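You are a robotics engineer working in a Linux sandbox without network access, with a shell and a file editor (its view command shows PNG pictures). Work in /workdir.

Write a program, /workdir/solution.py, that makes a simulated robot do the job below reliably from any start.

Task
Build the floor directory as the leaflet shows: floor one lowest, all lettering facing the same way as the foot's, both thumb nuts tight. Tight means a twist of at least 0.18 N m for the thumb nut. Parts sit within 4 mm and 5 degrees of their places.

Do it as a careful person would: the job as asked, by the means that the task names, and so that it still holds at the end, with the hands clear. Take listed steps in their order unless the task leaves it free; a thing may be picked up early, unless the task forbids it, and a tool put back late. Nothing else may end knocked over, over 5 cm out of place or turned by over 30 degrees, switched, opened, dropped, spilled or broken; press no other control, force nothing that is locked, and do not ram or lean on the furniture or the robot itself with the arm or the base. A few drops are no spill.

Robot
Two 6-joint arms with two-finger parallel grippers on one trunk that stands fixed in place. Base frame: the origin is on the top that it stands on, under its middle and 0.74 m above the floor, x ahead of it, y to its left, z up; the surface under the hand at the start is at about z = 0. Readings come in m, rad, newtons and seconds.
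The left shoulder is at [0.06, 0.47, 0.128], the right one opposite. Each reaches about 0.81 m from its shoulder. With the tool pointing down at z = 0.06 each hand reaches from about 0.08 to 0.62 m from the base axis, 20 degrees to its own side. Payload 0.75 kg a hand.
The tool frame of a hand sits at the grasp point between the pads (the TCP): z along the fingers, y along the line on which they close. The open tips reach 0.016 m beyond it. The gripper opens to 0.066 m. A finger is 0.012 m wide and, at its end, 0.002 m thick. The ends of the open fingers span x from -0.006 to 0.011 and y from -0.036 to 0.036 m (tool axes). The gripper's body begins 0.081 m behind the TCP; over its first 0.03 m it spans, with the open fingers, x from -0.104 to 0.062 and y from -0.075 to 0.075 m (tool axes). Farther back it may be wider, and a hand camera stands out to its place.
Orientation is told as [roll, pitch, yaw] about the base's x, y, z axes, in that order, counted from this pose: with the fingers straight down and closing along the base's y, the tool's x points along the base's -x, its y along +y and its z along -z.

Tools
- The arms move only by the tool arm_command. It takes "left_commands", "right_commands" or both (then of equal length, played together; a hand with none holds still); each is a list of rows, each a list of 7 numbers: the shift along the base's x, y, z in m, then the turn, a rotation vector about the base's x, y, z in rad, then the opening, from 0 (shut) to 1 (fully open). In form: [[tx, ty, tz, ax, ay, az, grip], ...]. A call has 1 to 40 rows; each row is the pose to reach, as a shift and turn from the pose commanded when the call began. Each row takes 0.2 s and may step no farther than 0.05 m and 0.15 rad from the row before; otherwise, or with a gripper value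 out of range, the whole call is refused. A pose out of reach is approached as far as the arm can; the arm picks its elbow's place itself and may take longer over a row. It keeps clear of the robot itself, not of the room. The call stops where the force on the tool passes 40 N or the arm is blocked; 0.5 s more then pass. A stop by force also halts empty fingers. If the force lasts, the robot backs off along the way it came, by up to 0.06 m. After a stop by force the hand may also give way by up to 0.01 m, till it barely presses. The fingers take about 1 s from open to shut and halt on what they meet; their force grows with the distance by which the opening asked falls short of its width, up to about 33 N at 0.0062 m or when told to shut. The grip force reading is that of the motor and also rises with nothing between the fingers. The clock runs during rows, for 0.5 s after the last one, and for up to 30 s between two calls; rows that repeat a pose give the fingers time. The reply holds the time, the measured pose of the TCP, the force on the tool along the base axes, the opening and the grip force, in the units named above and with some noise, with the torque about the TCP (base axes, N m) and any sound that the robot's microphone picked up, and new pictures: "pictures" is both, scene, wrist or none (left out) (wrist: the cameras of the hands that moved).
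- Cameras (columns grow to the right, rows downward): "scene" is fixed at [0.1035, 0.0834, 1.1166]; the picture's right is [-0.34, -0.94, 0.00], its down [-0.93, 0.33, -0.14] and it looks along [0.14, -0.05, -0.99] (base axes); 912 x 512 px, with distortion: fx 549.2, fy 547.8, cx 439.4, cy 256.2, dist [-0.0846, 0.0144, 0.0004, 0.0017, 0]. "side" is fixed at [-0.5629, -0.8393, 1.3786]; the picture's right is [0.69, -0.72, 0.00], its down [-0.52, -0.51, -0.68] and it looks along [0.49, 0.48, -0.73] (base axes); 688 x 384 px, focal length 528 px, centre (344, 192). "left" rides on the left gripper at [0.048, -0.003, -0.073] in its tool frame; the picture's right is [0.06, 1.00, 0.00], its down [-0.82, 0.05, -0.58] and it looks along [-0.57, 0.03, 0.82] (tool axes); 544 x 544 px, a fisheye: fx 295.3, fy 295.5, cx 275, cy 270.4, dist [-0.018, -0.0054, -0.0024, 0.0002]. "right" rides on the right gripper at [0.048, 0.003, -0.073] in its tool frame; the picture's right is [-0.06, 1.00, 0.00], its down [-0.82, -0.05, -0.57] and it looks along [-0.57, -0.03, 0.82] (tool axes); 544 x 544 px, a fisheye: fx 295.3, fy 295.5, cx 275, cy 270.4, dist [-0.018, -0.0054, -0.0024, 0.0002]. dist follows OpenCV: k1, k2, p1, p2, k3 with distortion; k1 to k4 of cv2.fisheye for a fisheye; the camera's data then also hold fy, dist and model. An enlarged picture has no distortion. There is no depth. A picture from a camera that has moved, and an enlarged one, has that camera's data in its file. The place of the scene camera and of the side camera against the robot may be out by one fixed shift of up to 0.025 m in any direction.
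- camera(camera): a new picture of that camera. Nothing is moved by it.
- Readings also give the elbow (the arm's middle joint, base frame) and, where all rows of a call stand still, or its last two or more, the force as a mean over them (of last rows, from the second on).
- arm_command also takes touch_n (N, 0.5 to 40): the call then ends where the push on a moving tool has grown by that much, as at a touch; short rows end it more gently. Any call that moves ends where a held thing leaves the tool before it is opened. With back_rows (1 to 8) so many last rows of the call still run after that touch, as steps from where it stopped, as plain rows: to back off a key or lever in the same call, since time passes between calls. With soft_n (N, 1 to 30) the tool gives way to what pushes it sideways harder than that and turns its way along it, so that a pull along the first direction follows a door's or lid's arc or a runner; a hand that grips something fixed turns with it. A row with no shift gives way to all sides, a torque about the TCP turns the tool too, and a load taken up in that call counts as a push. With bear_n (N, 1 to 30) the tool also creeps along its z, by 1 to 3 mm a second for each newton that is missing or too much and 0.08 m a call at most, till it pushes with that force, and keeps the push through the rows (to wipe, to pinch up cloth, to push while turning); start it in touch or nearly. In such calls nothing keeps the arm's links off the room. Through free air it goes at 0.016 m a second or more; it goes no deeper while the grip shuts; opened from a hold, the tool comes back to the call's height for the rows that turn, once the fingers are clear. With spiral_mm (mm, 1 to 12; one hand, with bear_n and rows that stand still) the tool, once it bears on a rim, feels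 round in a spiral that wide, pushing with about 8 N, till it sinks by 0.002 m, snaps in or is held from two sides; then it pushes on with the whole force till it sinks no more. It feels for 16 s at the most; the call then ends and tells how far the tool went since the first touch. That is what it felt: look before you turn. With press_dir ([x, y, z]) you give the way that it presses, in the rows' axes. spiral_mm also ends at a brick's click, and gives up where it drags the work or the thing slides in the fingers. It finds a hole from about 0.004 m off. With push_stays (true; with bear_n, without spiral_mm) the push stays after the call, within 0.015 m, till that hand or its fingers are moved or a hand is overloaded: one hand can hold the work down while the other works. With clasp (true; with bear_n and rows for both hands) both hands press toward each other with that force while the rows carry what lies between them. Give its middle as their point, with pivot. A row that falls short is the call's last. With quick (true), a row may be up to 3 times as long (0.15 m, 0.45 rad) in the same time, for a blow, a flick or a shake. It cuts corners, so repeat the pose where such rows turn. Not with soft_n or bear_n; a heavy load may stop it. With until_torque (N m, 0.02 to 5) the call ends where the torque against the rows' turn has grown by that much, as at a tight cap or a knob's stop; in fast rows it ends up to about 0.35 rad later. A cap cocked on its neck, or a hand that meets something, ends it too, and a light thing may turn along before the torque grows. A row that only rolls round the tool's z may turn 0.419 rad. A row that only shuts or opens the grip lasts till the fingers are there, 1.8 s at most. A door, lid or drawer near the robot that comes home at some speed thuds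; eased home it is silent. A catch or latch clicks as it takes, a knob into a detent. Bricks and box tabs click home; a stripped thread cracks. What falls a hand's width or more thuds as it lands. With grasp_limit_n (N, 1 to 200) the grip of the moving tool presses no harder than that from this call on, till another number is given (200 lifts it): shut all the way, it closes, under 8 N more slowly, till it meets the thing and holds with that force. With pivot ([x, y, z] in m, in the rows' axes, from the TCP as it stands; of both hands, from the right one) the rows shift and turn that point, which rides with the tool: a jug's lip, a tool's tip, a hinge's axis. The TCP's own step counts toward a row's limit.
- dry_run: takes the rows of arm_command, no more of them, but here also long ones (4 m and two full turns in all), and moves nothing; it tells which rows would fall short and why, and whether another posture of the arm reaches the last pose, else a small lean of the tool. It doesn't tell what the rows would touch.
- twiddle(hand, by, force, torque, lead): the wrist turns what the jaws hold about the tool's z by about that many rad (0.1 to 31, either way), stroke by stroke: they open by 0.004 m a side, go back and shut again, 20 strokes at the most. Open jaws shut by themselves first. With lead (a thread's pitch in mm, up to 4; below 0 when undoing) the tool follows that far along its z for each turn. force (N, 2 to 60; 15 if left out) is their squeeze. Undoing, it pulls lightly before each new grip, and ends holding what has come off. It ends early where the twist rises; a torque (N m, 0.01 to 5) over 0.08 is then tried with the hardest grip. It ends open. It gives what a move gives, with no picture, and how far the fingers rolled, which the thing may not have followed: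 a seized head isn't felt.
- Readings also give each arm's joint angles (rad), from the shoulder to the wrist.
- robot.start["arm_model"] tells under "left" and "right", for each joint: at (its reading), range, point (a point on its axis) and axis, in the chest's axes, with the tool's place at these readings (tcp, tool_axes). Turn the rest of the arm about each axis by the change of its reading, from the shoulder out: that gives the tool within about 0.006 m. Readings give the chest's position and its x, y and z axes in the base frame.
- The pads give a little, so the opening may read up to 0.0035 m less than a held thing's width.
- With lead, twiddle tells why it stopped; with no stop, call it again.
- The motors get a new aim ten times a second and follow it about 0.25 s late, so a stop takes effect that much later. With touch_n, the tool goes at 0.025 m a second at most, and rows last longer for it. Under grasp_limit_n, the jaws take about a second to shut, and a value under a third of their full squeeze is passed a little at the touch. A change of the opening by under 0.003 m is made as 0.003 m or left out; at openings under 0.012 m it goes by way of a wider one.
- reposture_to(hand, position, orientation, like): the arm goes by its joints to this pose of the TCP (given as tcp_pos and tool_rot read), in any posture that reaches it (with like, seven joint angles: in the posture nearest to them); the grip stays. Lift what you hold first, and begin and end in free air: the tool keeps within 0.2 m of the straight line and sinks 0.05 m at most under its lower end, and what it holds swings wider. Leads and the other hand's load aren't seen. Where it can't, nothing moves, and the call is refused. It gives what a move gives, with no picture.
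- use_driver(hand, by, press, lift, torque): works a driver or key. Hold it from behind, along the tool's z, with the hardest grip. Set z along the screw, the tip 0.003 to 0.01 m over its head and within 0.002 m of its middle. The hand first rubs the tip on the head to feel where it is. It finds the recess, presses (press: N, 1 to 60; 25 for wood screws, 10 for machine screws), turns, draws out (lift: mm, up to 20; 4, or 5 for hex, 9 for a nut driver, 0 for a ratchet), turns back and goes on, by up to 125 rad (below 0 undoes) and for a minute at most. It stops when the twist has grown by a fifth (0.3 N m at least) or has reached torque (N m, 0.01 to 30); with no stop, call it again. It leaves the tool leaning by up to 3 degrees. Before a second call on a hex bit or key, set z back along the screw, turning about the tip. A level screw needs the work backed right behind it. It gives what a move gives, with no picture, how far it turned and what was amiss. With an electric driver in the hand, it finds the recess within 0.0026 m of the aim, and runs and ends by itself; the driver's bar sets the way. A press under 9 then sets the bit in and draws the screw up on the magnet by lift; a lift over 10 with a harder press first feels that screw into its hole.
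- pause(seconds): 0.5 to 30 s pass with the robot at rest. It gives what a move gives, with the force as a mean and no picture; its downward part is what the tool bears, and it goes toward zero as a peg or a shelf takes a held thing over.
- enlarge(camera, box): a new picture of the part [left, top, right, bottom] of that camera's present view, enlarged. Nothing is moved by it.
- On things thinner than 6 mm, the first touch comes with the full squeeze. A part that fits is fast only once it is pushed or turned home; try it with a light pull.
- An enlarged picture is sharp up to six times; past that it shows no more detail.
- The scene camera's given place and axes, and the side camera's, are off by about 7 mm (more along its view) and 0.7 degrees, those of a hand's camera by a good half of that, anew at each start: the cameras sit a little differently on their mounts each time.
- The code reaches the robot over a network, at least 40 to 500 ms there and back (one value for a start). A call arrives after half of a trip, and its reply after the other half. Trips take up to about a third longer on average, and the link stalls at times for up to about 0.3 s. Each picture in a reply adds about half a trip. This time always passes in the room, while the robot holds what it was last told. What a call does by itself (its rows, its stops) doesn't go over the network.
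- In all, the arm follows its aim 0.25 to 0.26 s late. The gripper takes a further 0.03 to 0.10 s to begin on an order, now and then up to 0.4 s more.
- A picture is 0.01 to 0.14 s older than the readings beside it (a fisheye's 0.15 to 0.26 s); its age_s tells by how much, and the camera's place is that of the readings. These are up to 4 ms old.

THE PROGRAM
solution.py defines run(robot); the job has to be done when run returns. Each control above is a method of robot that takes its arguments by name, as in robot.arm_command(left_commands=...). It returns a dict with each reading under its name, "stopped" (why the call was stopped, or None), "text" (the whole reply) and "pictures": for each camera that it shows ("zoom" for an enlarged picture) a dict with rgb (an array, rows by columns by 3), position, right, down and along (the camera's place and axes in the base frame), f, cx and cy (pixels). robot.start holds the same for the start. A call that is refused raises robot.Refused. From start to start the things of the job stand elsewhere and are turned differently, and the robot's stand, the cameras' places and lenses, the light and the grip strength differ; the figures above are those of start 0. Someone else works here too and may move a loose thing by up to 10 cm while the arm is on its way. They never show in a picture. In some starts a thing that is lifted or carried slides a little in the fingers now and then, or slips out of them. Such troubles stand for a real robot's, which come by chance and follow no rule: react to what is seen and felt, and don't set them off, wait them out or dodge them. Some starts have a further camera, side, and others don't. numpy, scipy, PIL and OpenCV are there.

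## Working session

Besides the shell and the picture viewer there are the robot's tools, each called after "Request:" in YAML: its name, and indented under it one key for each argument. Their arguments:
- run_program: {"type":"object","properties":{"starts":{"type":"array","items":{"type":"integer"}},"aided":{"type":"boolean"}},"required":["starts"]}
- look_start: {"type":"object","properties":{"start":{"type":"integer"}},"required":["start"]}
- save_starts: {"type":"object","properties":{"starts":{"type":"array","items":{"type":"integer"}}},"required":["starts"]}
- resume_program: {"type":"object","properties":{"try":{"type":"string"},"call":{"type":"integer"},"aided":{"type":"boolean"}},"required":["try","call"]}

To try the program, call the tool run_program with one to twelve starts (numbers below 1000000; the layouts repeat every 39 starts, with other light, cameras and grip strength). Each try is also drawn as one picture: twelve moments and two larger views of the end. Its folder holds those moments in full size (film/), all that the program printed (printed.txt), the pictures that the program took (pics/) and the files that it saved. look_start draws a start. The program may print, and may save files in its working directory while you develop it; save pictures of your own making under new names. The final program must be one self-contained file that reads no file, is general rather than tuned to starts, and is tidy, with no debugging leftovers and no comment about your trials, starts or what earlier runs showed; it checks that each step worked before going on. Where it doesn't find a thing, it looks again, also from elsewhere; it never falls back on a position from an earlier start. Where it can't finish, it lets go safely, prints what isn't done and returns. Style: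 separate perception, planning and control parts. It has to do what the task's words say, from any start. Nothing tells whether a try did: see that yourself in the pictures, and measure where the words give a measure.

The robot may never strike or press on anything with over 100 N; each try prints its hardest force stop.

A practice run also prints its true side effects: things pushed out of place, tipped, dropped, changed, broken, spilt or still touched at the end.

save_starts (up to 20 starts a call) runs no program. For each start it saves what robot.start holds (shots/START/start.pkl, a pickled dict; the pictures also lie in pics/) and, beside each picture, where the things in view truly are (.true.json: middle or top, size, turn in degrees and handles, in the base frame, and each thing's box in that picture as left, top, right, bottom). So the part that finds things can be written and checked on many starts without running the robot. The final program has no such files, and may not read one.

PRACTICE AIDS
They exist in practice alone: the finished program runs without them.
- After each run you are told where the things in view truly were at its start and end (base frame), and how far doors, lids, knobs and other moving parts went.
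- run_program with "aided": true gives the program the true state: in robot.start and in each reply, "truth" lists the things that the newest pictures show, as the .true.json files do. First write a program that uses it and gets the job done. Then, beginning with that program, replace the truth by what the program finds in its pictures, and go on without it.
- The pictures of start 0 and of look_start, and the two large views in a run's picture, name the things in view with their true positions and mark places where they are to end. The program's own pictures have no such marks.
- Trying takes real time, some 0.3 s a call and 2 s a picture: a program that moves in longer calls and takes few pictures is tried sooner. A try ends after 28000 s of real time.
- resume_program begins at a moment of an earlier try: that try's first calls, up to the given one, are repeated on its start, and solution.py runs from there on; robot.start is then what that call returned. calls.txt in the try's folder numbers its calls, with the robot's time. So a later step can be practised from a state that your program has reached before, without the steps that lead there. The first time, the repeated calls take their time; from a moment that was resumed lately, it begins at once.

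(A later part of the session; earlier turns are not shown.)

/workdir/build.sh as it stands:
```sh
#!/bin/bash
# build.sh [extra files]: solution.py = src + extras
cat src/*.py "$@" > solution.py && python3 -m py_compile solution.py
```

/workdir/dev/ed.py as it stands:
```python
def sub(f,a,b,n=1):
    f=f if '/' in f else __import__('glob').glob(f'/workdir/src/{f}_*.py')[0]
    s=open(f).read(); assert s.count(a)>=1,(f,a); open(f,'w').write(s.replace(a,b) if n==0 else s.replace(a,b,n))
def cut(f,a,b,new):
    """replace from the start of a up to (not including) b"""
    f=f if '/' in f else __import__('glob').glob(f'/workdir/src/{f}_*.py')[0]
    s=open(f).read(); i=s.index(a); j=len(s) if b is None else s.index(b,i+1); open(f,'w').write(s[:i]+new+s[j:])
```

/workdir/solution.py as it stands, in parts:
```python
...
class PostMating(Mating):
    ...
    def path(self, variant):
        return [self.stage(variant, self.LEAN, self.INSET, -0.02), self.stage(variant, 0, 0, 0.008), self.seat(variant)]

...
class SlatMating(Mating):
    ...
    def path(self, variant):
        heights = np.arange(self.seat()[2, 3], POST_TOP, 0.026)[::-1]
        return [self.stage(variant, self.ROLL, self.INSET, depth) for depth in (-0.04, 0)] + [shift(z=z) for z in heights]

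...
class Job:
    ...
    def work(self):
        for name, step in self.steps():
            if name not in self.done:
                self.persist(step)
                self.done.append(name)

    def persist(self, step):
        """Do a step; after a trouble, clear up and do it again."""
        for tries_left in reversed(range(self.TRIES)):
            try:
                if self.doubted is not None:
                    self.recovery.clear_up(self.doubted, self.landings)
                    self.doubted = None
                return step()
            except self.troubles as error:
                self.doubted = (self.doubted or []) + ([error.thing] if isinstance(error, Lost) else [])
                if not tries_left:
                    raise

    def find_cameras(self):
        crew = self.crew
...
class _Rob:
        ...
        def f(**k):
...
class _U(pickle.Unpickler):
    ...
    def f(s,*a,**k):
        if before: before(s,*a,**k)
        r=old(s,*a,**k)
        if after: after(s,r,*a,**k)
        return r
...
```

```bash
cd /workdir; cat src/m_fitter.py
```

```text
# ======================================================================================================
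# Control: carrying out the matings
# ======================================================================================================

class Fitter:
    """One hand takes its load through a mating while the other one's camera watches. Each kind of mating tells
    what there is to watch (outlook), what the load is aimed at (targets), and makes attempts to get it in."""

    JOGGED = spread(0, (0.3, 0.3, 0.3))

    def __init__(self, crew, mating):
        self.crew, self.world, self.mating, self.thing, self.foot = crew, crew.world, mating, mating.thing, mating.foot
        self.hand, self.variant = self.fetch()
        self.arm, self.watcher = crew.arms[self.hand], other_hand(self.hand)
        self.start, self.seat = mating.path(self.variant)[0], mating.seat(self.variant)
        self.sights, self.distance, self.wish = self.outlook()
        self.missed = False

    def fetch(self):
        return self.crew.bring(self.thing, self.mating)

    def work(self):
        self.crew.survey.follow_moves(self.crew.eyes.picture("scene"))
        self.crew.go(self.hand, self.tool_for(self.start))
        self.post_watcher()
        for _ in range(5):
            self.thing.loosen(SLIDE)
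            for post in set(self.mating.posts()) & set(self.targets()):
                post.loosen(self.JOGGED)
            self.measure()
            if self.thing.shape in LETTERING and self.crew.survey.orient(self.crew.views[self.watcher], self.thing):
                raise Trouble(f"the {self.thing.name} is held the wrong way round")
            with contextlib.suppress(Stopped, Lost):
                if self.attempt() and self.is_in():
                    break
            self.withdraw()
        else:
            raise Trouble(f"the {self.thing.name} does not go into its place")
        self.release()
        if self.crew.look(self.watcher, [self.foot, self.thing])[1] is False:
            raise Lost(self.thing)

    def tool_for(self, pose):
        return self.mating.anchor(self.variant) @ pose @ inverse(self.thing.local)

    def place(self):
        """The load's pose in the foot's frame."""
        return inverse(self.mating.anchor(self.variant)) @ self.thing.pose

    def postures(self):
        tools = self.mating.tools(self.variant, self.crew.held(self.hand))
        return [q for q in (posture(self.hand, tool) for tool in tools) if q is not None]

    def watch(self, wish):
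        return self.crew.watch(self.watcher, apply(self.foot.pose, self.sights), self.distance, wish, self.postures())

    def post_watcher(self):
        if not self.watch(self.wish):
            self.crew.park(self.watcher, ask=False)
            self.watcher = "scene"

    def measure(self):
        """Both cameras find the load and what it is aimed at. The hand sees a board edge-on, so there it comes second."""
        box = np.vstack([apply(self.foot.pose, boxes(self.sights, 0.03)), self.thing.pose[:3, 3]])
        looks = [(self.hand, None), (self.watcher, box)][::-1 if self.thing.shape in BOARDS else 1]
        found = np.array([self.crew.look(camera, self.targets() + [self.thing], points) for camera, points in looks], bool)
        if not found[:, :-1].any():
            raise Lost(self.foot)
        if not found[:, -1].any():
            raise Lost(self.thing)

    def pin_down(self, points, limit):
        """Measure; and once more from the side after a miss, or if a point of the load is left in doubt along one line."""
        self.measure()
        doubt = max((self.world.belief.worst(self.thing, self.target_near(point), point) for point in points), key=norm)
        if (self.missed or norm(doubt) > limit) and self.watcher in HANDS:
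            front = self.world.limbs[self.watcher].joints
            if self.watch(lambda ray: 0.3 * self.wish(ray) + 10 * (ray @ unit(doubt)) ** 2):
                self.measure()
                self.crew.travel(self.watcher, front, ask=False)

    def target_near(self, point):
        return min(self.targets(), key=lambda target: norm((target.pose[:3, 3] - apply(self.thing.pose, point))[:2]))

    def hover(self, pose, points, across=0.001, height=0.002):
        """Come to rest in free air with these points of the load in their places."""
        return self.arm.settle(self.tool_for(pose), apply(self.thing.local, points), across, height, tries=8)

    def slide(self, *poses, pace=0.12):
        """Move in touch with the work; gives by how much the load stays above the last pose."""
        self.arm.line(*[self.tool_for(pose) for pose in poses], pace=pace, free=False, rest=1)
        return self.place()[2, 3] - poses[-1][2, 3]

    def press(self, pose):
        """Slide to a pose, and aim lower if the arm's friction keeps the load above it."""
        high = self.slide(pose)
        if high > 0.0015:
            self.slide(raised(pose, -min(high, 0.004)))
        return self.place()[2, 3] - pose[2, 3]

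    def off(self, pose, points):
        """Look, after a touch that may have turned the load in the fingers, how far its points lie from a pose's."""
        self.thing.loosen(spread(1.2, (2, 3, 1)))
        self.measure()
        return apply(self.place(), points) - apply(pose, points)

    def is_in(self):
        place = inverse(self.mating.anchor(self.variant)) @ self.foot.pose @ self.mating.entered(self.variant)
        return (np.abs(self.off(place, self.ENDS)) < self.TOLERANCE).all()

    def withdraw(self):
        self.missed = True
        self.slide(raised(self.place(), max(self.start[2, 3] - self.place()[2, 3], 0.002)), pace=0.25)
        self.arm.regain_aim()
        self.thing.loosen(spread(1.2, (2, 3, 1)))
        if not self.crew.grips(self.hand):
            raise Lost(self.thing)
        self.arm.line(self.tool_for(self.start))

    def release(self):
        self.thing.attach(self.foot, self.mating.entered(self.variant), self.PLAY)
        self.crew.let_go(self.hand, self.crew.widths[self.hand], self.mating.retreat(self.arm.tool.pose))


class PostFitter(Fitter):
    PLAY, ENDS, TOLERANCE = spread((0.4, 0.4, 0.3), (0.3, 0.3, 1)), [0.02 * EZ], (0.008, 0.008, 0.007)

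    def outlook(self):
        return boxes([(self.seat[0, 3], 0, FOOT_TOP + 0.006)], (0.0125, 0.0125, 0.005)), 0.2, dipping(35)

    def targets(self):
        return [self.foot]

    def attempt(self):
        stage, lean, inset = functools.partial(self.mating.stage, self.variant), self.mating.LEAN, self.mating.INSET
        corner = [POST_HALF * self.variant[1]]
        self.hover(stage(lean, inset, -0.005), corner, 0.002)
        self.pin_down(corner, 0.0012)
        self.hover(stage(lean, inset, 0.0015), corner, 0.0025, 0.001)
        self.press(stage(lean, 0.001, 0.004))
        self.press(stage(lean, -0.006, 0.0075))
        for share, depth in ((0.7, 0.009), (0.35, 0.012), (0, 0.016)):
            if self.press(stage(share * lean, -0.008, depth)) > 0.006:
                return False
        self.slide(stage(0, -0.002, 0.021))
        return self.press(raised(self.seat, -0.001)) < 0.004


class SlatFitter(Fitter):
    PLAY, ENDS, TOLERANCE = spread((0.8, 0.5, 0.5), (1, 0.2, 0.2)), along_x((-SLAT_HALF, SLAT_HALF), 0, 0), (0.005, 0.005, 0.01)

    def outlook(self):
        sights = boxes(along_x((-0.095, 0.095), 0, POST_TOP + 0.02), (0.002, 0.012, 0.015))
        return sights, 0.22, looking(self.foot.pose[:3, 1] - 0.5 * EZ)

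    def targets(self):
        return self.mating.posts()

    def attempt(self):
        stage, roll, inset = functools.partial(self.mating.stage, self.variant), self.mating.ROLL, self.mating.INSET
        ends, entered = self.ENDS, shift(z=POST_TOP - 0.014)
        self.hover(stage(roll, inset, -0.026), ends)
        self.pin_down(ends, 0.0013)
        self.hover(stage(roll, inset, -0.003), ends, 0.0008)
        self.press(stage(roll, inset, 0.003))
        if self.press(stage(roll, -0.002, 0.0045)) > 0.0045:
            return False
        self.slide(stage(0.6 * roll, -0.003, 0.007))
        self.slide(stage(0.25 * roll, -0.003, 0.01), entered)
        if (np.abs(self.off(entered, ends)) > (0.005, 0.004, 0.007)).any():
            return False
        self.slide(raised(self.seat, 0.004), pace=0.3)
        return self.press(raised(self.seat, -0.001)) < 0.005


class RailFitter(Fitter):
    PLAY, ENDS, TOLERANCE = spread((0.8, 0.8, 0.3), (0.5, 0.2, 0.3)), along_x((-SOCKET_X, SOCKET_X), 0, 0), (0.004, 0.004, 0.006)

    def outlook(self):
        sights = boxes(along_x((-SOCKET_X, SOCKET_X), 0, POST_TOP + 0.015), (0.012, 0.012, 0.01))
        return sights, 0.22, looking(self.foot.pose[:3, 1] - 0.4 * EZ)

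    def targets(self):
        return self.mating.posts()

    def attempt(self):
        holes, entered = self.ENDS, raised(self.seat, 0.011)
        self.hover(raised(self.seat, 0.03), holes)
        self.pin_down(holes, 0.001)
        self.hover(raised(self.seat, 0.024), holes, 0.0008, 0.0012)
        self.press(entered)
        if (np.abs(self.off(entered, holes)) > (0.004, 0.004, 0.006)).any():
            return False
        return self.press(raised(self.seat, -0.001)) < 0.004


class NutFitter(Fitter):
    """Slips a nut over its stud, and screws it down with strokes of the wrist until the twist has risen."""

    GRIP, OPEN, TIGHT, ROLLS = np.array([0.0008, 0, 0.012]), 0.038, 0.29, np.linspace(-2.5, 2.5, 21)
    PLAY, ENDS, TOLERANCE = spread((1, 1, 0.3), 0.3), [np.zeros(3)], (0.004, 0.004, 0.003)

    def outlook(self):
        return boxes([self.seat[:3, 3] + 0.018 * EZ], (0.006, 0.006, 0.012)), 0.17, dipping(15)

    def targets(self):
        return [self.world.thing("rail"), self.mating.post(self.variant)]

    def postures(self):
        return [np.r_[self.arm.limb.joints[:5], roll] for roll in self.ROLLS[::2]]

    def attempt(self):
        tip, mouth = STUD_TIP - POST_LENGTH - RAIL_THICKNESS, self.ENDS
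        self.hover(raised(self.seat, tip + 0.006), mouth)
        self.pin_down(mouth, 0.0007)
        self.hover(raised(self.seat, tip + 0.002), mouth, 0.0006, 0.0015)
        return self.press(raised(self.seat, THREAD_LENGTH)) < 0.004

    def release(self):
        self.thing.attach(self.foot, self.mating.entered(self.variant), self.PLAY)
        self.screw_down()

    def screw_down(self):
        """Long strokes with a light grip run the nut down. A firm grip would tip the frame wherever the fingers
        stand askew to the stud, so the strokes that tighten it keep to the rolls at which they close level."""
        axis, idle, resisted, wanted = self.arm.tool.pose[:3, 2], [], False, self.TIGHT
        long, level = self.stroke_ends(1.0), self.stroke_ends(0.09)
        for _ in range(40):
            firm = resisted or self.height() < 0.0002
            first, last = level if firm else long
            roll = first + (self.arm.limb.joints[5] - first + 0.3) % (np.pi / 4) - 0.3
            self.take_hold(roll, axis, FIRM_GRIP if firm else LIGHT_GRIP)
            start, resisted = self.arm.limb.joints[5], False
            brisk = 0 if firm else np.clip(self.height() / THREAD_PITCH * 2 * np.pi - 5, 0, last - start)
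            try:
                self.arm.roll(brisk, 0.3, until_torque=0.15)
                self.arm.roll(last - start - brisk, 0.08, until_torque=0.1)
                resisted = self.arm.twist() > 0.2
                idle += [] if resisted else [self.arm.twist()]
            except Stopped:
                resisted = True
            if firm and self.tighten(np.clip(np.median(idle or [0.1]), 0.08, 0.15), wanted, last + 0.2):
                self.crew.tight.add(self.thing)
                return self.crew.let_go(self.hand, 2 * NUT_RADIUS, self.mating.retreat(self.arm.tool.pose))
            wanted = max(wanted - 0.02 * (firm and resisted), 0.22)
            resisted = resisted and (not firm or self.height() < 0.001)
            self.thing.local = raised(self.thing.local, -THREAD_PITCH * (self.arm.limb.joints[5] - start) / (2 * np.pi))
        raise Trouble(f"the {self.thing.name} does not get tight")

    def height(self):
        return self.thing.local[2, 3] - self.world.thing("rail").local[2, 3] - RAIL_THICKNESS

    def stroke_ends(self, slant):
        """The longest range of the wrist's roll in which the hand touches nothing and closes with little slant."""
        room, q = Room(self.world, self.hand, self.OPEN, self.mating.built()), self.arm.limb.joints
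        blocked = [roll for roll in self.ROLLS if room.clearance(np.r_[q[:5], roll]) < 0.002]
        rolls = np.arange(max([roll + 0.25 for roll in blocked if roll < q[5]], default=self.ROLLS[0]),
                          min([roll - 0.25 for roll in blocked if roll > q[5]], default=self.ROLLS[-1]), 0.05)
        level = [abs(tool_at(self.hand, np.r_[q[:5], roll])[2, 1]) < slant for roll in rolls]
        runs = [[roll for roll, _ in run] for fit, run in itertools.groupby(zip(rolls, level), lambda item: item[1]) if fit]
        longest = max(runs, key=len, default=[q[5]])
        return min(longest[0], longest[-1] - 0.8), longest[-1]

    def take_hold(self, roll, axis, force):
        """Open, draw back, roll the wrist back, centre the fingers on the nut and shut them."""
        arm = self.arm
        arm.grip(self.OPEN)
        arm.regain_aim()
        ahead = apply(inverse(arm.tool.pose) @ self.thing.pose, 0.0105 * EZ)[2]
        arm.line(backed(arm.tool.pose, np.clip(0.026 - ahead, 0, 0.016)), rest=0)
        arm.roll(roll - arm.limb.joints[5], 0.4)
        self.foot.loosen(spread((1, 1, 0), (0, 0, 0.3)))
        self.thing.loosen(spread((0.5, 0.5, 0.1), 0.2))
        self.measure()
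        rotation = turn(np.cross(arm.tool.pose[:3, 2], axis)) @ arm.tool.pose[:3, :3]
        tool = frame(rotation, apply(self.thing.pose, 0.0105 * EZ) - rotation @ self.GRIP)
        arm.settle(tool, [self.GRIP], 0.0009, 0.0013, tries=6)
        arm.grip(0, force)
        if arm.limb.gap < 0.02:
            raise Lost(self.thing)

    def tighten(self, friction, wanted, last):
        """Small turns until the twist is there. It dips while the fingers slip to the next flats."""
        twists = []
        while self.arm.limb.joints[5] < last and self.arm.limb.gap > 0.02:
            self.arm.roll(0.035, 0.035)
            twists.append(self.arm.twist() - friction)
            if len(twists) > 1 and min(twists[-2:]) > wanted:
                return True
            if len(twists) > 9 and max(twists[-10:]) < 0.09:
                break
        return False


class NutTightener(NutFitter):
    """Screws down a nut that already sits on its stud."""

    def fetch(self):
        hand, grasp, variant = self.mating.easiest()
        self.crew.go(hand, self.mating.tools(variant, grasp)[-1], self.OPEN)
        self.crew.arms[hand].line(backed(self.crew.arms[hand].tool.pose, -0.008))
        return hand, variant

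    def work(self):
        self.post_watcher()
        self.screw_down()


class PlateFitter(Fitter):
    PLAY, TOLERANCE = spread((0.8, 0.8, 0.3), (4, 0.2, 0.3)), (0.003, 0.003, 0.004)
    ENDS = along_x((-PLATE_HALF, PLATE_HALF), 0, 0)

    def outlook(self):
        sights = boxes(along_x((-0.07, 0.07), 0, POST_TOP + 0.03), (0.002, 0.006, 0.008))
        return sights, 0.2, looking(self.foot.pose[:3, 1] - 0.7 * EZ)

    def targets(self):
        return [self.world.thing("rail")]

    def attempt(self):
        stage, ends = functools.partial(self.mating.stage, self.variant), self.ENDS
        self.hover(stage(1, 0.0035, -0.005), ends, 0.0015)
        self.pin_down(ends, 0.0013)
        self.press(stage(1, 0.0035, 0.004))
        self.press(stage(1, -0.002, 0.005))
        self.slide(stage(0.5, -0.002, 0.006), stage(0, -0.001, 0.009))
        return self.press(raised(self.seat, -0.001)) < 0.005
```

```bash
cd /workdir; sed -n '366,370p' runs/037_start214/calls.txt | cut -c1-200; cat > /tmp/e.py <<'E'
import sys; sys.path.insert(0,'dev')
from ed import *
sub('n','''                self.persist(step)
''','''                self.persist(name, step)
''')
sub('n','''    def persist(self, step):''','''    def persist(self, name, step):''')
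sub('n','''                if not tries_left:
                    raise
''','''                if not tries_left:
                    raise
                print(f"Trying the step '{name}' again: {error}.")
''')
E
python3 /tmp/e.py; ./build.sh; python3 -m pyflakes solution.py 2>&1 | head; awk 'length>130' solution.py | wc -l; cat src/a_head.py | sed -n 1,40p; grep -n "#" solution.py | grep -v "# ====" | cut -c1-150
```

```text
366 691.4 s arm_command
367 692.6 s arm_command
368 695.0 s arm_command
369 696.8 s pause
370 697.9 s arm_command
python3.13: No module named pyflakes
0
"""Builds the floor directory: two posts, seven slats, the top rail, two thumb nuts, the welcome plate.

The arms' readings are off by millimetres and degrees, so every grasp and every mating is aimed by
fitting the parts' edges in the pictures, relative to the fingers that the same pictures show.

Parts of this file: geometry, perception, planning, control, and the job itself.
"""
import collections
import contextlib
import functools
import itertools

import cv2
import numpy as np
from scipy.optimize import linear_sum_assignment
from scipy.spatial import ConvexHull
from scipy.spatial.transform import Rotation

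# ======================================================================================================
# Geometry
# ======================================================================================================

DEG = np.pi / 180
MM = 0.001
HANDS = ("left", "right")
EX, EY, EZ = np.eye(3)
DOWN = np.diag([-1.0, 1.0, -1.0])
BOX_CORNERS = np.array(list(itertools.product((-1, 1), repeat=3)))


def turn(vector):
    """Rotation matrix of a rotation vector."""
    x, y, z = vector
    angle = (x * x + y * y + z * z) ** 0.5
    if angle < 1e-12:
        return np.eye(3)
    k = np.array([[0, -z, y], [z, 0, -x], [-y, x, 0]]) / angle
    return np.eye(3) + np.sin(angle) * k + (1 - np.cos(angle)) * (k @ k)


20:# Geometry
150:# The arms as built: both have the same chain; the left one's joint readings count partly the other way.
203:# Perception: pictures and the fitting of edges
455:# Perception: the shapes of the parts and of the hand
457:# Each part's frame lies under its middle, x along its length, z up; lettering faces its -y.
458:# A post's x points out of its groove.
585:# Balls (x, y, z, radius) that enclose the hand, in the tool's frame; a finger's y counts from its inner face.
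617:# Perception: searching the table
755:# Perception: what is believed about arms, cameras and things
1059:            # Seen edge-on, the lower edges of a board are easily mistaken.
1076:# Perception: finding and telling apart the things of the job
1281:# The lettered face of a thing: its y, its height, and patches (x from, x to, z from, z to, in mm); the last is bare.
1315:# Perception: finding a fallen part
1458:# Planning: room for the arms
1483:# The robot refuses poses in which these balls of a hand (tool's frame) meet those of its arm's root (from the shoulder).
1650:# Planning: grasps and changes of grasp
1884:# Planning: viewpoints
1943:# Planning: the matings
2125:# Control
2256:# Control: skills of the two arms and their cameras
2370:        # The fingers centre the thing and square it up; along their faces it stays where it was seen.
2604:# Control: carrying out the matings
2933:# The job
2936:# Views of the table for the left hand, mirrored for the right: point, bearing, elevation and distance.
```

Request:
run_program:
  starts: [4001,4002,4003,4004,4005,4006,4007,4008,4009,4010,4011,4012]

```text
start 4001: the program ran to its end; ended at 1318 s after 771 calls; force stops 0; side effects: none; picture: runs/038_start4001/film.png
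truly, at the start (base frame, m): grooved post middle [0.143, -0.218, 0.123], turned -153.0 degrees; grooved post middle [0.175, -0.28, 0.123], turned -63.0 degrees; top rail middle [0.478, -0.199, 0.01], turned 102.0 degrees; floor slat middle [0.327, 0.337, 0.019], turned -120.0 degrees; floor slat middle [0.249, 0.382, 0.019], turned -120.0 degrees; floor slat middle [0.379, 0.307, 0.019], turned -120.0 degrees; floor slat middle [0.275, 0.367, 0.019], turned -120.0 degrees; floor slat middle [0.223, 0.397, 0.019], turned -120.0 degrees; floor slat middle [0.353, 0.322, 0.019], turned -120.0 degrees; floor slat middle [0.301, 0.352, 0.019], turned -120.0 degrees; welcome plate middle [0.405, 0.292, 0.029], turned -120.0 degrees; thumb nut middle [0.424, -0.036, 0.009], turned 149.0 degrees; thumb nut middle [0.164, -0.092, 0.009], turned 123.0 degrees; slat holder middle [0.314, 0.345, 0.007], turned -120.0 degrees; post holder middle [0.159, -0.249, 0.015], turned -63.0 degrees
truly, at the end (base frame, m): grooved post middle [0.33, -0.078, 0.125], turned 89.0 degrees; grooved post middle [0.33, 0.138, 0.125], turned -91.0 degrees; top rail middle [0.329, 0.03, 0.23], turned 91.0 degrees; floor slat middle [0.33, 0.03, 0.049], turned -90.0 degrees; floor slat middle [0.33, 0.03, 0.075], turned -90.0 degrees; floor slat middle [0.33, 0.03, 0.101], turned -90.0 degrees; floor slat middle [0.33, 0.03, 0.127], turned -90.0 degrees; floor slat middle [0.329, 0.03, 0.153], turned -90.0 degrees; floor slat middle [0.329, 0.03, 0.179], turned -90.0 degrees; floor slat middle [0.329, 0.03, 0.205], turned -90.0 degrees; welcome plate middle [0.329, 0.031, 0.252], turned -89.0 degrees; thumb nut middle [0.329, -0.079, 0.239], turned 72.0 degrees; thumb nut middle [0.329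, 0.138, 0.238], turned 6.0 degrees; slat holder middle [0.311, 0.346, 0.007], turned -120.0 degrees
The floor directory is built, and both thumb nuts are tight.

start 4002: the program ran to its end; ended at 1699 s after 867 calls; force stops 0; side effects: none; picture: runs/038_start4002/film.png
truly, at the start (base frame, m): grooved post middle [0.239, -0.226, 0.123], turned 170.0 degrees; grooved post middle [0.226, -0.295, 0.123], turned -100.0 degrees; top rail middle [0.408, -0.24, 0.01], turned -80.0 degrees; floor slat middle [0.196, 0.249, 0.019], turned -80.0 degrees; floor slat middle [0.108, 0.234, 0.019], turned -80.0 degrees; floor slat middle [0.255, 0.259, 0.019], turned -80.0 degrees; floor slat middle [0.137, 0.239, 0.019], turned -80.0 degrees; floor slat middle [0.078, 0.229, 0.019], turned -80.0 degrees; floor slat middle [0.226, 0.254, 0.019], turned -80.0 degrees; floor slat middle [0.167, 0.244, 0.019], turned -80.0 degrees; welcome plate middle [0.285, 0.264, 0.029], turned -80.0 degrees; thumb nut middle [0.086, -0.145, 0.009], turned -88.0 degrees; thumb nut middle [0.426, 0.078, 0.009], turned 57.0 degrees; sign foot middle [0.28, -0.02, 0.018], turned -90.0 degrees; leaflet middle [0.573, -0.006, 0.133], turned -90.0 degrees; post holder middle [0.232, -0.26, 0.015], turned -100.0 degrees
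truly, at the end (base frame, m): grooved post middle [0.28, -0.128, 0.125], turned 90.0 degrees; grooved post middle [0.279, 0.089, 0.125], turned -91.0 degrees; top rail middle [0.278, -0.02, 0.23], turned 90.0 degrees; floor slat middle [0.28, -0.02, 0.049], turned -90.0 degrees; floor slat middle [0.28, -0.02, 0.075], turned -90.0 degrees; floor slat middle [0.28, -0.02, 0.101], turned -90.0 degrees; floor slat middle [0.279, -0.02, 0.127], turned -90.0 degrees; floor slat middle [0.279, -0.019, 0.153], turned -90.0 degrees; floor slat middle [0.279, -0.019, 0.179], turned -90.0 degrees; floor slat middle [0.279, -0.019, 0.205], turned -90.0 degrees; welcome plate middle [0.278, -0.02, 0.252], turned -90.0 degrees; thumb nut middle [0.279, -0.129, 0.239], turned 87.0 degrees; thumb nut middle [0.279, 0.089, 0.239], turned 44.0 degrees; post holder middle [0.232, -0.26, 0.015], turned -100.0 degrees
Trying the step 'rail' again: stopped in row 7 (right hand): the held thing left the tool; the commanded pose is now the measured one.
The floor directory is built, and both thumb nuts are tight.

start 4003: the program ran to its end; ended at 1360 s after 852 calls; force stops 0; side effects: none; picture: runs/038_start4003/film.png
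truly, at the start (base frame, m): grooved post middle [0.279, -0.329, 0.123], turned 155.0 degrees; grooved post middle [0.249, -0.392, 0.123], turned -115.0 degrees; top rail middle [0.432, -0.244, 0.01], turned -87.0 degrees; floor slat middle [0.342, 0.238, 0.019], turned -114.0 degrees; floor slat middle [0.26, 0.274, 0.019], turned -114.0 degrees; floor slat middle [0.397, 0.213, 0.019], turned -114.0 degrees; floor slat middle [0.288, 0.262, 0.019], turned -114.0 degrees; floor slat middle [0.233, 0.286, 0.019], turned -114.0 degrees; floor slat middle [0.37, 0.225, 0.019], turned -114.0 degrees; floor slat middle [0.315, 0.25, 0.019], turned -114.0 degrees; welcome plate middle [0.425, 0.201, 0.029], turned -114.0 degrees; thumb nut middle [0.131, -0.227, 0.009], turned 99.0 degrees; thumb nut middle [0.374, -0.431, 0.009], turned -122.0 degrees; sign foot middle [0.33, -0.07, 0.018], turned -90.0 degrees; slat holder middle [0.329, 0.244, 0.007], turned -114.0 degrees; leaflet middle [0.595, -0.153, 0.133], turned -91.0 degrees
truly, at the end (base frame, m): grooved post middle [0.33, -0.178, 0.125], turned 90.0 degrees; grooved post middle [0.33, 0.038, 0.125], turned -91.0 degrees; top rail middle [0.331, -0.07, 0.229], turned -90.0 degrees; floor slat middle [0.33, -0.071, 0.049], turned -90.0 degrees; floor slat middle [0.33, -0.07, 0.075], turned -90.0 degrees; floor slat middle [0.33, -0.07, 0.101], turned -90.0 degrees; floor slat middle [0.33, -0.07, 0.127], turned -90.0 degrees; floor slat middle [0.33, -0.07, 0.153], turned -90.0 degrees; floor slat middle [0.33, -0.071, 0.179], turned -90.0 degrees; floor slat middle [0.33, -0.071, 0.205], turned -90.0 degrees; welcome plate middle [0.331, -0.071, 0.252], turned -90.0 degrees; thumb nut middle [0.33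, -0.178, 0.238], turned 130.0 degrees; thumb nut middle [0.33, 0.038, 0.238], turned -1.0 degrees; post holder middle [0.263, -0.361, 0.015], turned -115.0 degrees; slat holder middle [0.325, 0.245, 0.007], turned -113.0 degrees
Trying the step 'rail' again: the rail is not where it should be.
The floor directory is built, and both thumb nuts are tight.

start 4004: the program ran to its end; ended at 1424 s after 809 calls; force stops 0; side effects: none; picture: runs/038_start4004/film.png
truly, at the start (base frame, m): grooved post middle [0.154, -0.227, 0.123], turned 151.0 degrees; grooved post middle [0.12, -0.289, 0.123], turned -119.0 degrees; top rail middle [0.404, -0.236, 0.01], turned -92.0 degrees; floor slat middle [0.219, 0.268, 0.019], turned -77.0 degrees; floor slat middle [0.132, 0.247, 0.019], turned -77.0 degrees; floor slat middle [0.278, 0.282, 0.019], turned -77.0 degrees; floor slat middle [0.161, 0.254, 0.019], turned -77.0 degrees; floor slat middle [0.102, 0.24, 0.019], turned -77.0 degrees; floor slat middle [0.248, 0.275, 0.019], turned -77.0 degrees; floor slat middle [0.19, 0.261, 0.019], turned -77.0 degrees; welcome plate middle [0.307, 0.289, 0.029], turned -77.0 degrees; thumb nut middle [0.338, -0.245, 0.009], turned -113.0 degrees; thumb nut middle [0.478, -0.29, 0.009], turned 89.0 degrees; sign foot middle [0.28, -0.02, 0.018], turned -90.0 degrees; leaflet middle [0.569, 0.081, 0.133], turned -97.0 degrees; slat holder middle [0.205, 0.265, 0.007], turned -77.0 degrees
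truly, at the end (base frame, m): grooved post middle [0.28, -0.128, 0.125], turned 90.0 degrees; grooved post middle [0.28, 0.088, 0.125], turned -92.0 degrees; top rail middle [0.28, -0.019, 0.229], turned 90.0 degrees; floor slat middle [0.28, -0.021, 0.049], turned -90.0 degrees; floor slat middle [0.28, -0.02, 0.075], turned -90.0 degrees; floor slat middle [0.28, -0.02, 0.101], turned -90.0 degrees; floor slat middle [0.28, -0.02, 0.127], turned -90.0 degrees; floor slat middle [0.28, -0.02, 0.153], turned -90.0 degrees; floor slat middle [0.28, -0.02, 0.179], turned -90.0 degrees; floor slat middle [0.28, -0.02, 0.205], turned -90.0 degrees; welcome plate middle [0.28, -0.018, 0.252], turned -90.0 degrees; thumb nut middle [0.28, -0.128, 0.238], turned 70.0 degrees; thumb nut middle [0.28, 0.088, 0.238], turned -73.0 degrees
The floor directory is built, and both thumb nuts are tight.

start 4005: the program ran to its end; ended at 1354 s after 867 calls; force stops 0; side effects: none; picture: runs/038_start4005/film.png
truly, at the start (base frame, m): grooved post middle [0.274, -0.307, 0.123], turned 168.0 degrees; grooved post middle [0.26, -0.376, 0.123], turned -102.0 degrees; top rail middle [0.408, -0.373, 0.01], turned -100.0 degrees; floor slat middle [0.396, 0.232, 0.019], turned -99.0 degrees; floor slat middle [0.308, 0.246, 0.019], turned -99.0 degrees; floor slat middle [0.456, 0.222, 0.019], turned -99.0 degrees; floor slat middle [0.337, 0.241, 0.019], turned -99.0 degrees; floor slat middle [0.278, 0.251, 0.019], turned -99.0 degrees; floor slat middle [0.426, 0.227, 0.019], turned -99.0 degrees; floor slat middle [0.367, 0.236, 0.019], turned -99.0 degrees; welcome plate middle [0.485, 0.218, 0.029], turned -99.0 degrees; thumb nut middle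 [0.177, -0.129, 0.009], turned -55.0 degrees; thumb nut middle [0.1, -0.159, 0.009], turned -171.0 degrees; sign foot middle [0.33, -0.07, 0.018], turned -90.0 degrees; slat holder middle [0.382, 0.234, 0.007], turned -99.0 degrees; leaflet middle [0.659, -0.029, 0.133], turned -88.0 degrees
truly, at the end (base frame, m): grooved post middle [0.329, -0.179, 0.125], turned 90.0 degrees; grooved post middle [0.329, 0.039, 0.125], turned -90.0 degrees; top rail middle [0.329, -0.07, 0.23], turned 90.0 degrees; floor slat middle [0.33, -0.07, 0.049], turned -90.0 degrees; floor slat middle [0.33, -0.07, 0.075], turned -90.0 degrees; floor slat middle [0.329, -0.07, 0.101], turned -90.0 degrees; floor slat middle [0.329, -0.07, 0.127], turned -90.0 degrees; floor slat middle [0.329, -0.07, 0.153], turned -90.0 degrees; floor slat middle [0.329, -0.07, 0.179], turned -90.0 degrees; floor slat middle [0.329, -0.069, 0.205], turned -90.0 degrees; welcome plate middle [0.329, -0.07, 0.252], turned -90.0 degrees; thumb nut middle [0.329, -0.179, 0.239], turned 51.0 degrees; thumb nut middle [0.329, 0.039, 0.239], turned -144.0 degrees; post holder middle [0.267, -0.341, 0.015], turned -102.0 degrees
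Trying the step 'plate' again: stopped in row 6 (left hand): the held thing left the tool; the commanded pose is now the measured one.
The floor directory is built, and both thumb nuts are tight.

start 4006: the program ran to its end; ended at 1501 s after 846 calls; force stops 0; side effects: none; picture: runs/038_start4006/film.png
truly, at the start (base frame, m): grooved post middle [0.292, -0.325, 0.123], turned -144.0 degrees; grooved post middle [0.333, -0.381, 0.123], turned -54.0 degrees; top rail middle [0.46, -0.302, 0.01], turned 93.0 degrees; floor slat middle [0.276, 0.221, 0.019], turned -101.0 degrees; floor slat middle [0.188, 0.239, 0.019], turned -101.0 degrees; floor slat middle [0.335, 0.209, 0.019], turned -101.0 degrees; floor slat middle [0.218, 0.233, 0.019], turned -101.0 degrees; floor slat middle [0.159, 0.244, 0.019], turned -101.0 degrees; floor slat middle [0.306, 0.215, 0.019], turned -101.0 degrees; floor slat middle [0.247, 0.227, 0.019], turned -101.0 degrees; welcome plate middle [0.365, 0.203, 0.029], turned -101.0 degrees; thumb nut middle [0.073, -0.093, 0.009], turned -166.0 degrees; thumb nut middle [0.535, -0.355, 0.009], turned -93.0 degrees; sign foot middle [0.33, -0.07, 0.018], turned -90.0 degrees; slat holder middle [0.262, 0.224, 0.007], turned -101.0 degrees; post holder middle [0.312, -0.353, 0.015], turned -54.0 degrees
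truly, at the end (base frame, m): grooved post middle [0.33, -0.178, 0.125], turned 89.0 degrees; grooved post middle [0.33, 0.038, 0.125], turned -91.0 degrees; top rail middle [0.329, -0.071, 0.229], turned -90.0 degrees; floor slat middle [0.33, -0.07, 0.049], turned -90.0 degrees; floor slat middle [0.33, -0.07, 0.075], turned -90.0 degrees; floor slat middle [0.33, -0.07, 0.101], turned -90.0 degrees; floor slat middle [0.33, -0.07, 0.127], turned -90.0 degrees; floor slat middle [0.33, -0.07, 0.153], turned -90.0 degrees; floor slat middle [0.33, -0.07, 0.179], turned -90.0 degrees; floor slat middle [0.33, -0.07, 0.205], turned -90.0 degrees; welcome plate middle [0.329, -0.072, 0.252], turned -90.0 degrees; thumb nut middle [0.33, -0.178, 0.238], turned -38.0 degrees; thumb nut middle [0.33, 0.038, 0.238], turned 88.0 degrees; post holder middle [0.312, -0.353, 0.015], turned -54.0 degrees
Trying the step 'second nut' again: the second nut is not where it should be.
The floor directory is built, and both thumb nuts are tight.

start 4007: the program ran to its end; ended at 1522 s after 826 calls; force stops 0; side effects: none; picture: runs/038_start4007/film.png
truly, at the start (base frame, m): grooved post middle [0.219, -0.301, 0.123], turned -147.0 degrees; grooved post middle [0.257, -0.361, 0.123], turned -58.0 degrees; top rail middle [0.415, -0.272, 0.01], turned -89.0 degrees; floor slat middle [0.287, 0.28, 0.019], turned -92.0 degrees; floor slat middle [0.197, 0.283, 0.019], turned -92.0 degrees; floor slat middle [0.347, 0.278, 0.019], turned -92.0 degrees; floor slat middle [0.227, 0.282, 0.019], turned -92.0 degrees; floor slat middle [0.167, 0.284, 0.019], turned -92.0 degrees; floor slat middle [0.317, 0.279, 0.019], turned -92.0 degrees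; floor slat middle [0.257, 0.281, 0.019], turned -92.0 degrees; welcome plate middle [0.377, 0.277, 0.029], turned -92.0 degrees; thumb nut middle [0.419, -0.047, 0.009], turned 26.0 degrees; thumb nut middle [0.357, -0.348, 0.009], turned -37.0 degrees; sign foot middle [0.28, -0.02, 0.018], turned -90.0 degrees; slat holder middle [0.272, 0.281, 0.007], turned -92.0 degrees; leaflet middle [0.576, 0.056, 0.133], turned -94.0 degrees
truly, at the end (base frame, m): grooved post middle [0.28, -0.128, 0.125], turned 90.0 degrees; grooved post middle [0.28, 0.088, 0.125], turned -92.0 degrees; top rail middle [0.279, -0.019, 0.229], turned 90.0 degrees; floor slat middle [0.28, -0.019, 0.049], turned -90.0 degrees; floor slat middle [0.28, -0.02, 0.075], turned -90.0 degrees; floor slat middle [0.28, -0.02, 0.101], turned -90.0 degrees; floor slat middle [0.28, -0.019, 0.127], turned -90.0 degrees; floor slat middle [0.28, -0.019, 0.153], turned -90.0 degrees; floor slat middle [0.28, -0.019, 0.179], turned -90.0 degrees; floor slat middle [0.28, -0.02, 0.205], turned -90.0 degrees; welcome plate middle [0.279, -0.019, 0.252], turned -90.0 degrees; thumb nut middle [0.28, -0.128, 0.238], turned -58.0 degrees; thumb nut middle [0.28, 0.088, 0.238], turned 147.0 degrees; post holder middle [0.238, -0.331, 0.015], turned -58.0 degrees; slat holder middle [0.271, 0.281, 0.007], turned -92.0 degrees
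Trying the step 'first post' again: stopped in row 7 (right hand): the held thing left the tool; the commanded pose is now the measured one.
The floor directory is built, and both thumb nuts are tight.

start 4008: the program ran to its end; ended at 1476 s after 897 calls; force stops 0; side effects: none; picture: runs/038_start4008/film.png
truly, at the start (base frame, m): grooved post middle [0.145, -0.247, 0.123], turned 171.0 degrees; grooved post middle [0.134, -0.316, 0.123], turned -99.0 degrees; top rail middle [0.484, -0.409, 0.01], turned -90.0 degrees; floor slat middle [0.264, 0.195, 0.019], turned -70.0 degrees; floor slat middle [0.179, 0.164, 0.019], turned -70.0 degrees; floor slat middle [0.32, 0.215, 0.019], turned -70.0 degrees; floor slat middle [0.207, 0.174, 0.019], turned -70.0 degrees; floor slat middle [0.151, 0.154, 0.019], turned -70.0 degrees; floor slat middle [0.292, 0.205, 0.019], turned -70.0 degrees; floor slat middle [0.235, 0.184, 0.019], turned -70.0 degrees; welcome plate middle [0.348, 0.226, 0.029], turned -70.0 degrees; thumb nut middle [0.427, -0.108, 0.009], turned -131.0 degrees; thumb nut middle [0.412, -0.381, 0.009], turned -150.0 degrees; sign foot middle [0.33, -0.12, 0.018], turned -90.0 degrees; slat holder middle [0.25, 0.19, 0.007], turned -70.0 degrees; post holder middle [0.139, -0.282, 0.015], turned -99.0 degrees
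truly, at the end (base frame, m): grooved post middle [0.33, -0.228, 0.125], turned 89.0 degrees; grooved post middle [0.33, -0.012, 0.125], turned -91.0 degrees; top rail middle [0.329, -0.12, 0.23], turned -90.0 degrees; floor slat middle [0.33, -0.12, 0.049], turned -90.0 degrees; floor slat middle [0.33, -0.12, 0.075], turned -90.0 degrees; floor slat middle [0.33, -0.12, 0.101], turned -90.0 degrees; floor slat middle [0.33, -0.12, 0.127], turned -90.0 degrees; floor slat middle [0.33, -0.12, 0.153], turned -90.0 degrees; floor slat middle [0.329, -0.12, 0.179], turned -90.0 degrees; floor slat middle [0.33, -0.12, 0.205], turned -90.0 degrees; welcome plate middle [0.329, -0.119, 0.252], turned -90.0 degrees; thumb nut middle [0.33, -0.228, 0.238], turned -166.0 degrees; thumb nut middle [0.33, -0.013, 0.238], turned 113.0 degrees
The floor directory is built, and both thumb nuts are tight.

start 4009: the program ran to its end; ended at 1433 s after 920 calls; force stops 0; side effects: none; picture: runs/038_start4009/film.png
truly, at the start (base frame, m): grooved post middle [0.275, -0.36, 0.123], turned -166.0 degrees; grooved post middle [0.292, -0.427, 0.123], turned -76.0 degrees; top rail middle [0.501, -0.324, 0.01], turned -61.0 degrees; floor slat middle [0.316, 0.237, 0.019], turned -103.0 degrees; floor slat middle [0.229, 0.258, 0.019], turned -103.0 degrees; floor slat middle [0.375, 0.224, 0.019], turned -103.0 degrees; floor slat middle [0.258, 0.251, 0.019], turned -103.0 degrees; floor slat middle [0.2, 0.265, 0.019], turned -103.0 degrees; floor slat middle [0.346, 0.231, 0.019], turned -103.0 degrees; floor slat middle [0.287, 0.244, 0.019], turned -103.0 degrees; welcome plate middle [0.404, 0.217, 0.029], turned -103.0 degrees; thumb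 nut middle [0.44, -0.057, 0.009], turned 157.0 degrees; thumb nut middle [0.347, -0.28, 0.009], turned -57.0 degrees; sign foot middle [0.33, -0.07, 0.018], turned -90.0 degrees; slat holder middle [0.302, 0.241, 0.007], turned -103.0 degrees; leaflet middle [0.592, 0.059, 0.133], turned -87.0 degrees
truly, at the end (base frame, m): grooved post middle [0.33, -0.178, 0.125], turned 89.0 degrees; grooved post middle [0.33, 0.039, 0.125], turned -90.0 degrees; top rail middle [0.33, -0.07, 0.23], turned -90.0 degrees; floor slat middle [0.33, -0.07, 0.049], turned -90.0 degrees; floor slat middle [0.33, -0.069, 0.075], turned -90.0 degrees; floor slat middle [0.33, -0.069, 0.101], turned -90.0 degrees; floor slat middle [0.33, -0.07, 0.127], turned -90.0 degrees; floor slat middle [0.33, -0.069, 0.153], turned -90.0 degrees; floor slat middle [0.33, -0.069, 0.179], turned -90.0 degrees; floor slat middle [0.33, -0.069, 0.205], turned -90.0 degrees; welcome plate middle [0.33, -0.07, 0.252], turned -90.0 degrees; thumb nut middle [0.33, -0.179, 0.238], turned -77.0 degrees; thumb nut middle [0.33, 0.039, 0.238], turned -9.0 degrees; post holder middle [0.284, -0.393, 0.015], turned -76.0 degrees
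Trying the step 'second nut' again: the second nut is not where it should be.
The floor directory is built, and both thumb nuts are tight.

start 4010: the program ran to its end; ended at 1286 s after 815 calls; force stops 0; side effects: none; picture: runs/038_start4010/film.png
truly, at the start (base frame, m): grooved post middle [0.118, -0.193, 0.123], turned -146.0 degrees; grooved post middle [0.157, -0.251, 0.123], turned -56.0 degrees; top rail middle [0.428, -0.305, 0.01], turned -171.0 degrees; floor slat middle [0.381, 0.308, 0.019], turned -89.0 degrees; floor slat middle [0.291, 0.307, 0.019], turned -89.0 degrees; floor slat middle [0.441, 0.309, 0.019], turned -89.0 degrees; floor slat middle [0.321, 0.308, 0.019], turned -89.0 degrees; floor slat middle [0.261, 0.307, 0.019], turned -89.0 degrees; floor slat middle [0.411, 0.309, 0.019], turned -89.0 degrees; floor slat middle [0.351, 0.308, 0.019], turned -89.0 degrees; welcome plate middle [0.471, 0.309, 0.029], turned -89.0 degrees; thumb nut middle [0.345, -0.184, 0.009], turned -152.0 degrees; thumb nut middle [0.223, -0.406, 0.009], turned -98.0 degrees; sign foot middle [0.33, 0.03, 0.018], turned -90.0 degrees; slat holder middle [0.366, 0.308, 0.007], turned -89.0 degrees; post holder middle [0.137, -0.222, 0.015], turned -56.0 degrees
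truly, at the end (base frame, m): grooved post middle [0.33, -0.078, 0.125], turned 89.0 degrees; grooved post middle [0.33, 0.138, 0.125], turned -91.0 degrees; top rail middle [0.329, 0.03, 0.23], turned 90.0 degrees; floor slat middle [0.33, 0.03, 0.049], turned -90.0 degrees; floor slat middle [0.33, 0.03, 0.075], turned -90.0 degrees; floor slat middle [0.33, 0.03, 0.101], turned -90.0 degrees; floor slat middle [0.33, 0.03, 0.127], turned -90.0 degrees; floor slat middle [0.33, 0.031, 0.153], turned -90.0 degrees; floor slat middle [0.33, 0.031, 0.179], turned -90.0 degrees; floor slat middle [0.33, 0.031, 0.205], turned -90.0 degrees; welcome plate middle [0.329, 0.03, 0.252], turned -90.0 degrees; thumb nut middle [0.33, -0.079, 0.238], turned -30.0 degrees; thumb nut middle [0.33, 0.139, 0.238], turned -40.0 degrees; slat holder middle [0.362, 0.309, 0.007], turned -90.0 degrees
Trying the step 'second nut' again: the second nut is not where it should be.
The floor directory is built, and both thumb nuts are tight.

start 4011: the program ran to its end; ended at 1406 s after 915 calls; force stops 0; side effects: none; picture: runs/038_start4011/film.png
truly, at the start (base frame, m): grooved post middle [0.232, -0.387, 0.123], turned -172.0 degrees; grooved post middle [0.243, -0.466, 0.123], turned -82.0 degrees; top rail middle [0.344, -0.413, 0.01], turned 102.0 degrees; floor slat middle [0.281, 0.234, 0.019], turned -76.0 degrees; floor slat middle [0.194, 0.212, 0.019], turned -76.0 degrees; floor slat middle [0.339, 0.249, 0.019], turned -76.0 degrees; floor slat middle [0.223, 0.219, 0.019], turned -76.0 degrees; floor slat middle [0.165, 0.204, 0.019], turned -76.0 degrees; floor slat middle [0.31, 0.241, 0.019], turned -76.0 degrees; floor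 slat middle [0.252, 0.226, 0.019], turned -76.0 degrees; welcome plate middle [0.368, 0.256, 0.029], turned -76.0 degrees; thumb nut middle [0.378, -0.001, 0.009], turned 110.0 degrees; thumb nut middle [0.423, -0.173, 0.009], turned 77.0 degrees; sign foot middle [0.28, -0.12, 0.018], turned -90.0 degrees; slat holder middle [0.266, 0.23, 0.007], turned -76.0 degrees; leaflet middle [0.568, -0.139, 0.133], turned -92.0 degrees
truly, at the end (base frame, m): grooved post middle [0.28, -0.228, 0.125], turned 90.0 degrees; grooved post middle [0.28, -0.012, 0.125], turned -91.0 degrees; top rail middle [0.279, -0.119, 0.229], turned 90.0 degrees; floor slat middle [0.28, -0.12, 0.049], turned -90.0 degrees; floor slat middle [0.28, -0.12, 0.075], turned -90.0 degrees; floor slat middle [0.28, -0.12, 0.101], turned -90.0 degrees; floor slat middle [0.28, -0.119, 0.127], turned -90.0 degrees; floor slat middle [0.28, -0.12, 0.153], turned -90.0 degrees; floor slat middle [0.28, -0.12, 0.179], turned -90.0 degrees; floor slat middle [0.28, -0.12, 0.205], turned -90.0 degrees; welcome plate middle [0.279, -0.119, 0.252], turned -90.0 degrees; thumb nut middle [0.28, -0.228, 0.238], turned 117.0 degrees; thumb nut middle [0.28, -0.012, 0.238], turned -16.0 degrees; post holder middle [0.237, -0.422, 0.015], turned -82.0 degrees
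The floor directory is built, and both thumb nuts are tight.

start 4012: the program ran to its end; ended at 1395 s after 826 calls; force stops 0; side effects: none; picture: runs/038_start4012/film.png
truly, at the start (base frame, m): grooved post middle [0.14, -0.235, 0.123], turned -157.0 degrees; grooved post middle [0.167, -0.299, 0.123], turned -67.0 degrees; top rail middle [0.317, -0.34, 0.01], turned -82.0 degrees; floor slat middle [0.291, 0.316, 0.019], turned -61.0 degrees; floor slat middle [0.212, 0.273, 0.019], turned -61.0 degrees; floor slat middle [0.344, 0.345, 0.019], turned -61.0 degrees; floor slat middle [0.239, 0.288, 0.019], turned -61.0 degrees; floor slat middle [0.186, 0.259, 0.019], turned -61.0 degrees; floor slat middle [0.318, 0.331, 0.019], turned -61.0 degrees; floor slat middle [0.265, 0.302, 0.019], turned -61.0 degrees; welcome plate middle [0.37, 0.359, 0.029], turned -61.0 degrees; thumb nut middle [0.476, 0.101, 0.009], turned -63.0 degrees; thumb nut middle [0.132, -0.041, 0.009], turned -54.0 degrees; slat holder middle [0.278, 0.309, 0.007], turned -61.0 degrees; post holder middle [0.153, -0.267, 0.015], turned -67.0 degrees
truly, at the end (base frame, m): grooved post middle [0.33, -0.128, 0.125], turned 89.0 degrees; grooved post middle [0.33, 0.088, 0.125], turned -92.0 degrees; top rail middle [0.329, -0.02, 0.229], turned 90.0 degrees; floor slat middle [0.33, -0.021, 0.049], turned -90.0 degrees; floor slat middle [0.33, -0.02, 0.075], turned -90.0 degrees; floor slat middle [0.33, -0.02, 0.101], turned -90.0 degrees; floor slat middle [0.33, -0.02, 0.127], turned -90.0 degrees; floor slat middle [0.33, -0.02, 0.153], turned -90.0 degrees; floor slat middle [0.33, -0.02, 0.179], turned -90.0 degrees; floor slat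 middle [0.33, -0.02, 0.205], turned -90.0 degrees; welcome plate middle [0.329, -0.019, 0.252], turned -90.0 degrees; thumb nut middle [0.33, 0.088, 0.238], turned 90.0 degrees; thumb nut middle [0.33, -0.128, 0.238], turned -142.0 degrees; slat holder middle [0.278, 0.309, 0.007], turned -62.0 degrees
The floor directory is built, and both thumb nuts are tight.
```

```bash
cd /workdir; cp solution.py /workdir/dev/final_038.py; rm -rf src_bak_038; cp -r src src_bak_038; ls runs/038_start4002/film runs/038_start4002; ls runs/038_start4002/pics/*.png | tail -4; python3 - <<'E'
import glob,cv2,numpy as np
T=[]
for d in sorted(glob.glob('/workdir/runs/038_start*')):
    im=cv2.imread(sorted(glob.glob(d+'/pics/*.png'),key=lambda f:int(f.split('/')[-1].split('_')[0]))[-1])
    im=cv2.resize(im[::-1,::-1][60:460,70:470],(400,400)); im=(255*(im/255)**.75).astype(np.uint8); cv2.putText(im,d[-4:],(5,20),0,.7,(0,0,255),2); T.append(im)
cv2.imwrite('/workdir/v/a.png',np.vstack([np.hstack(T[i:i+4]) for i in (0,4,8)]))
E
```

```text
runs/038_start4002:
calls.txt
film
film.png
pics
printed.txt
solution.py

runs/038_start4002/film:
00_0s.png
01_54s.png
02_137s.png
03_216s.png
04_423s.png
05_598s.png
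06_770s.png
07_914s.png
08_1064s.png
09_1262s.png
10_1606s.png
11_1699s.png
runs/038_start4002/pics/913_left.png
runs/038_start4002/pics/916_right.png
runs/038_start4002/pics/920_left.png
runs/038_start4002/pics/923_right.png
```

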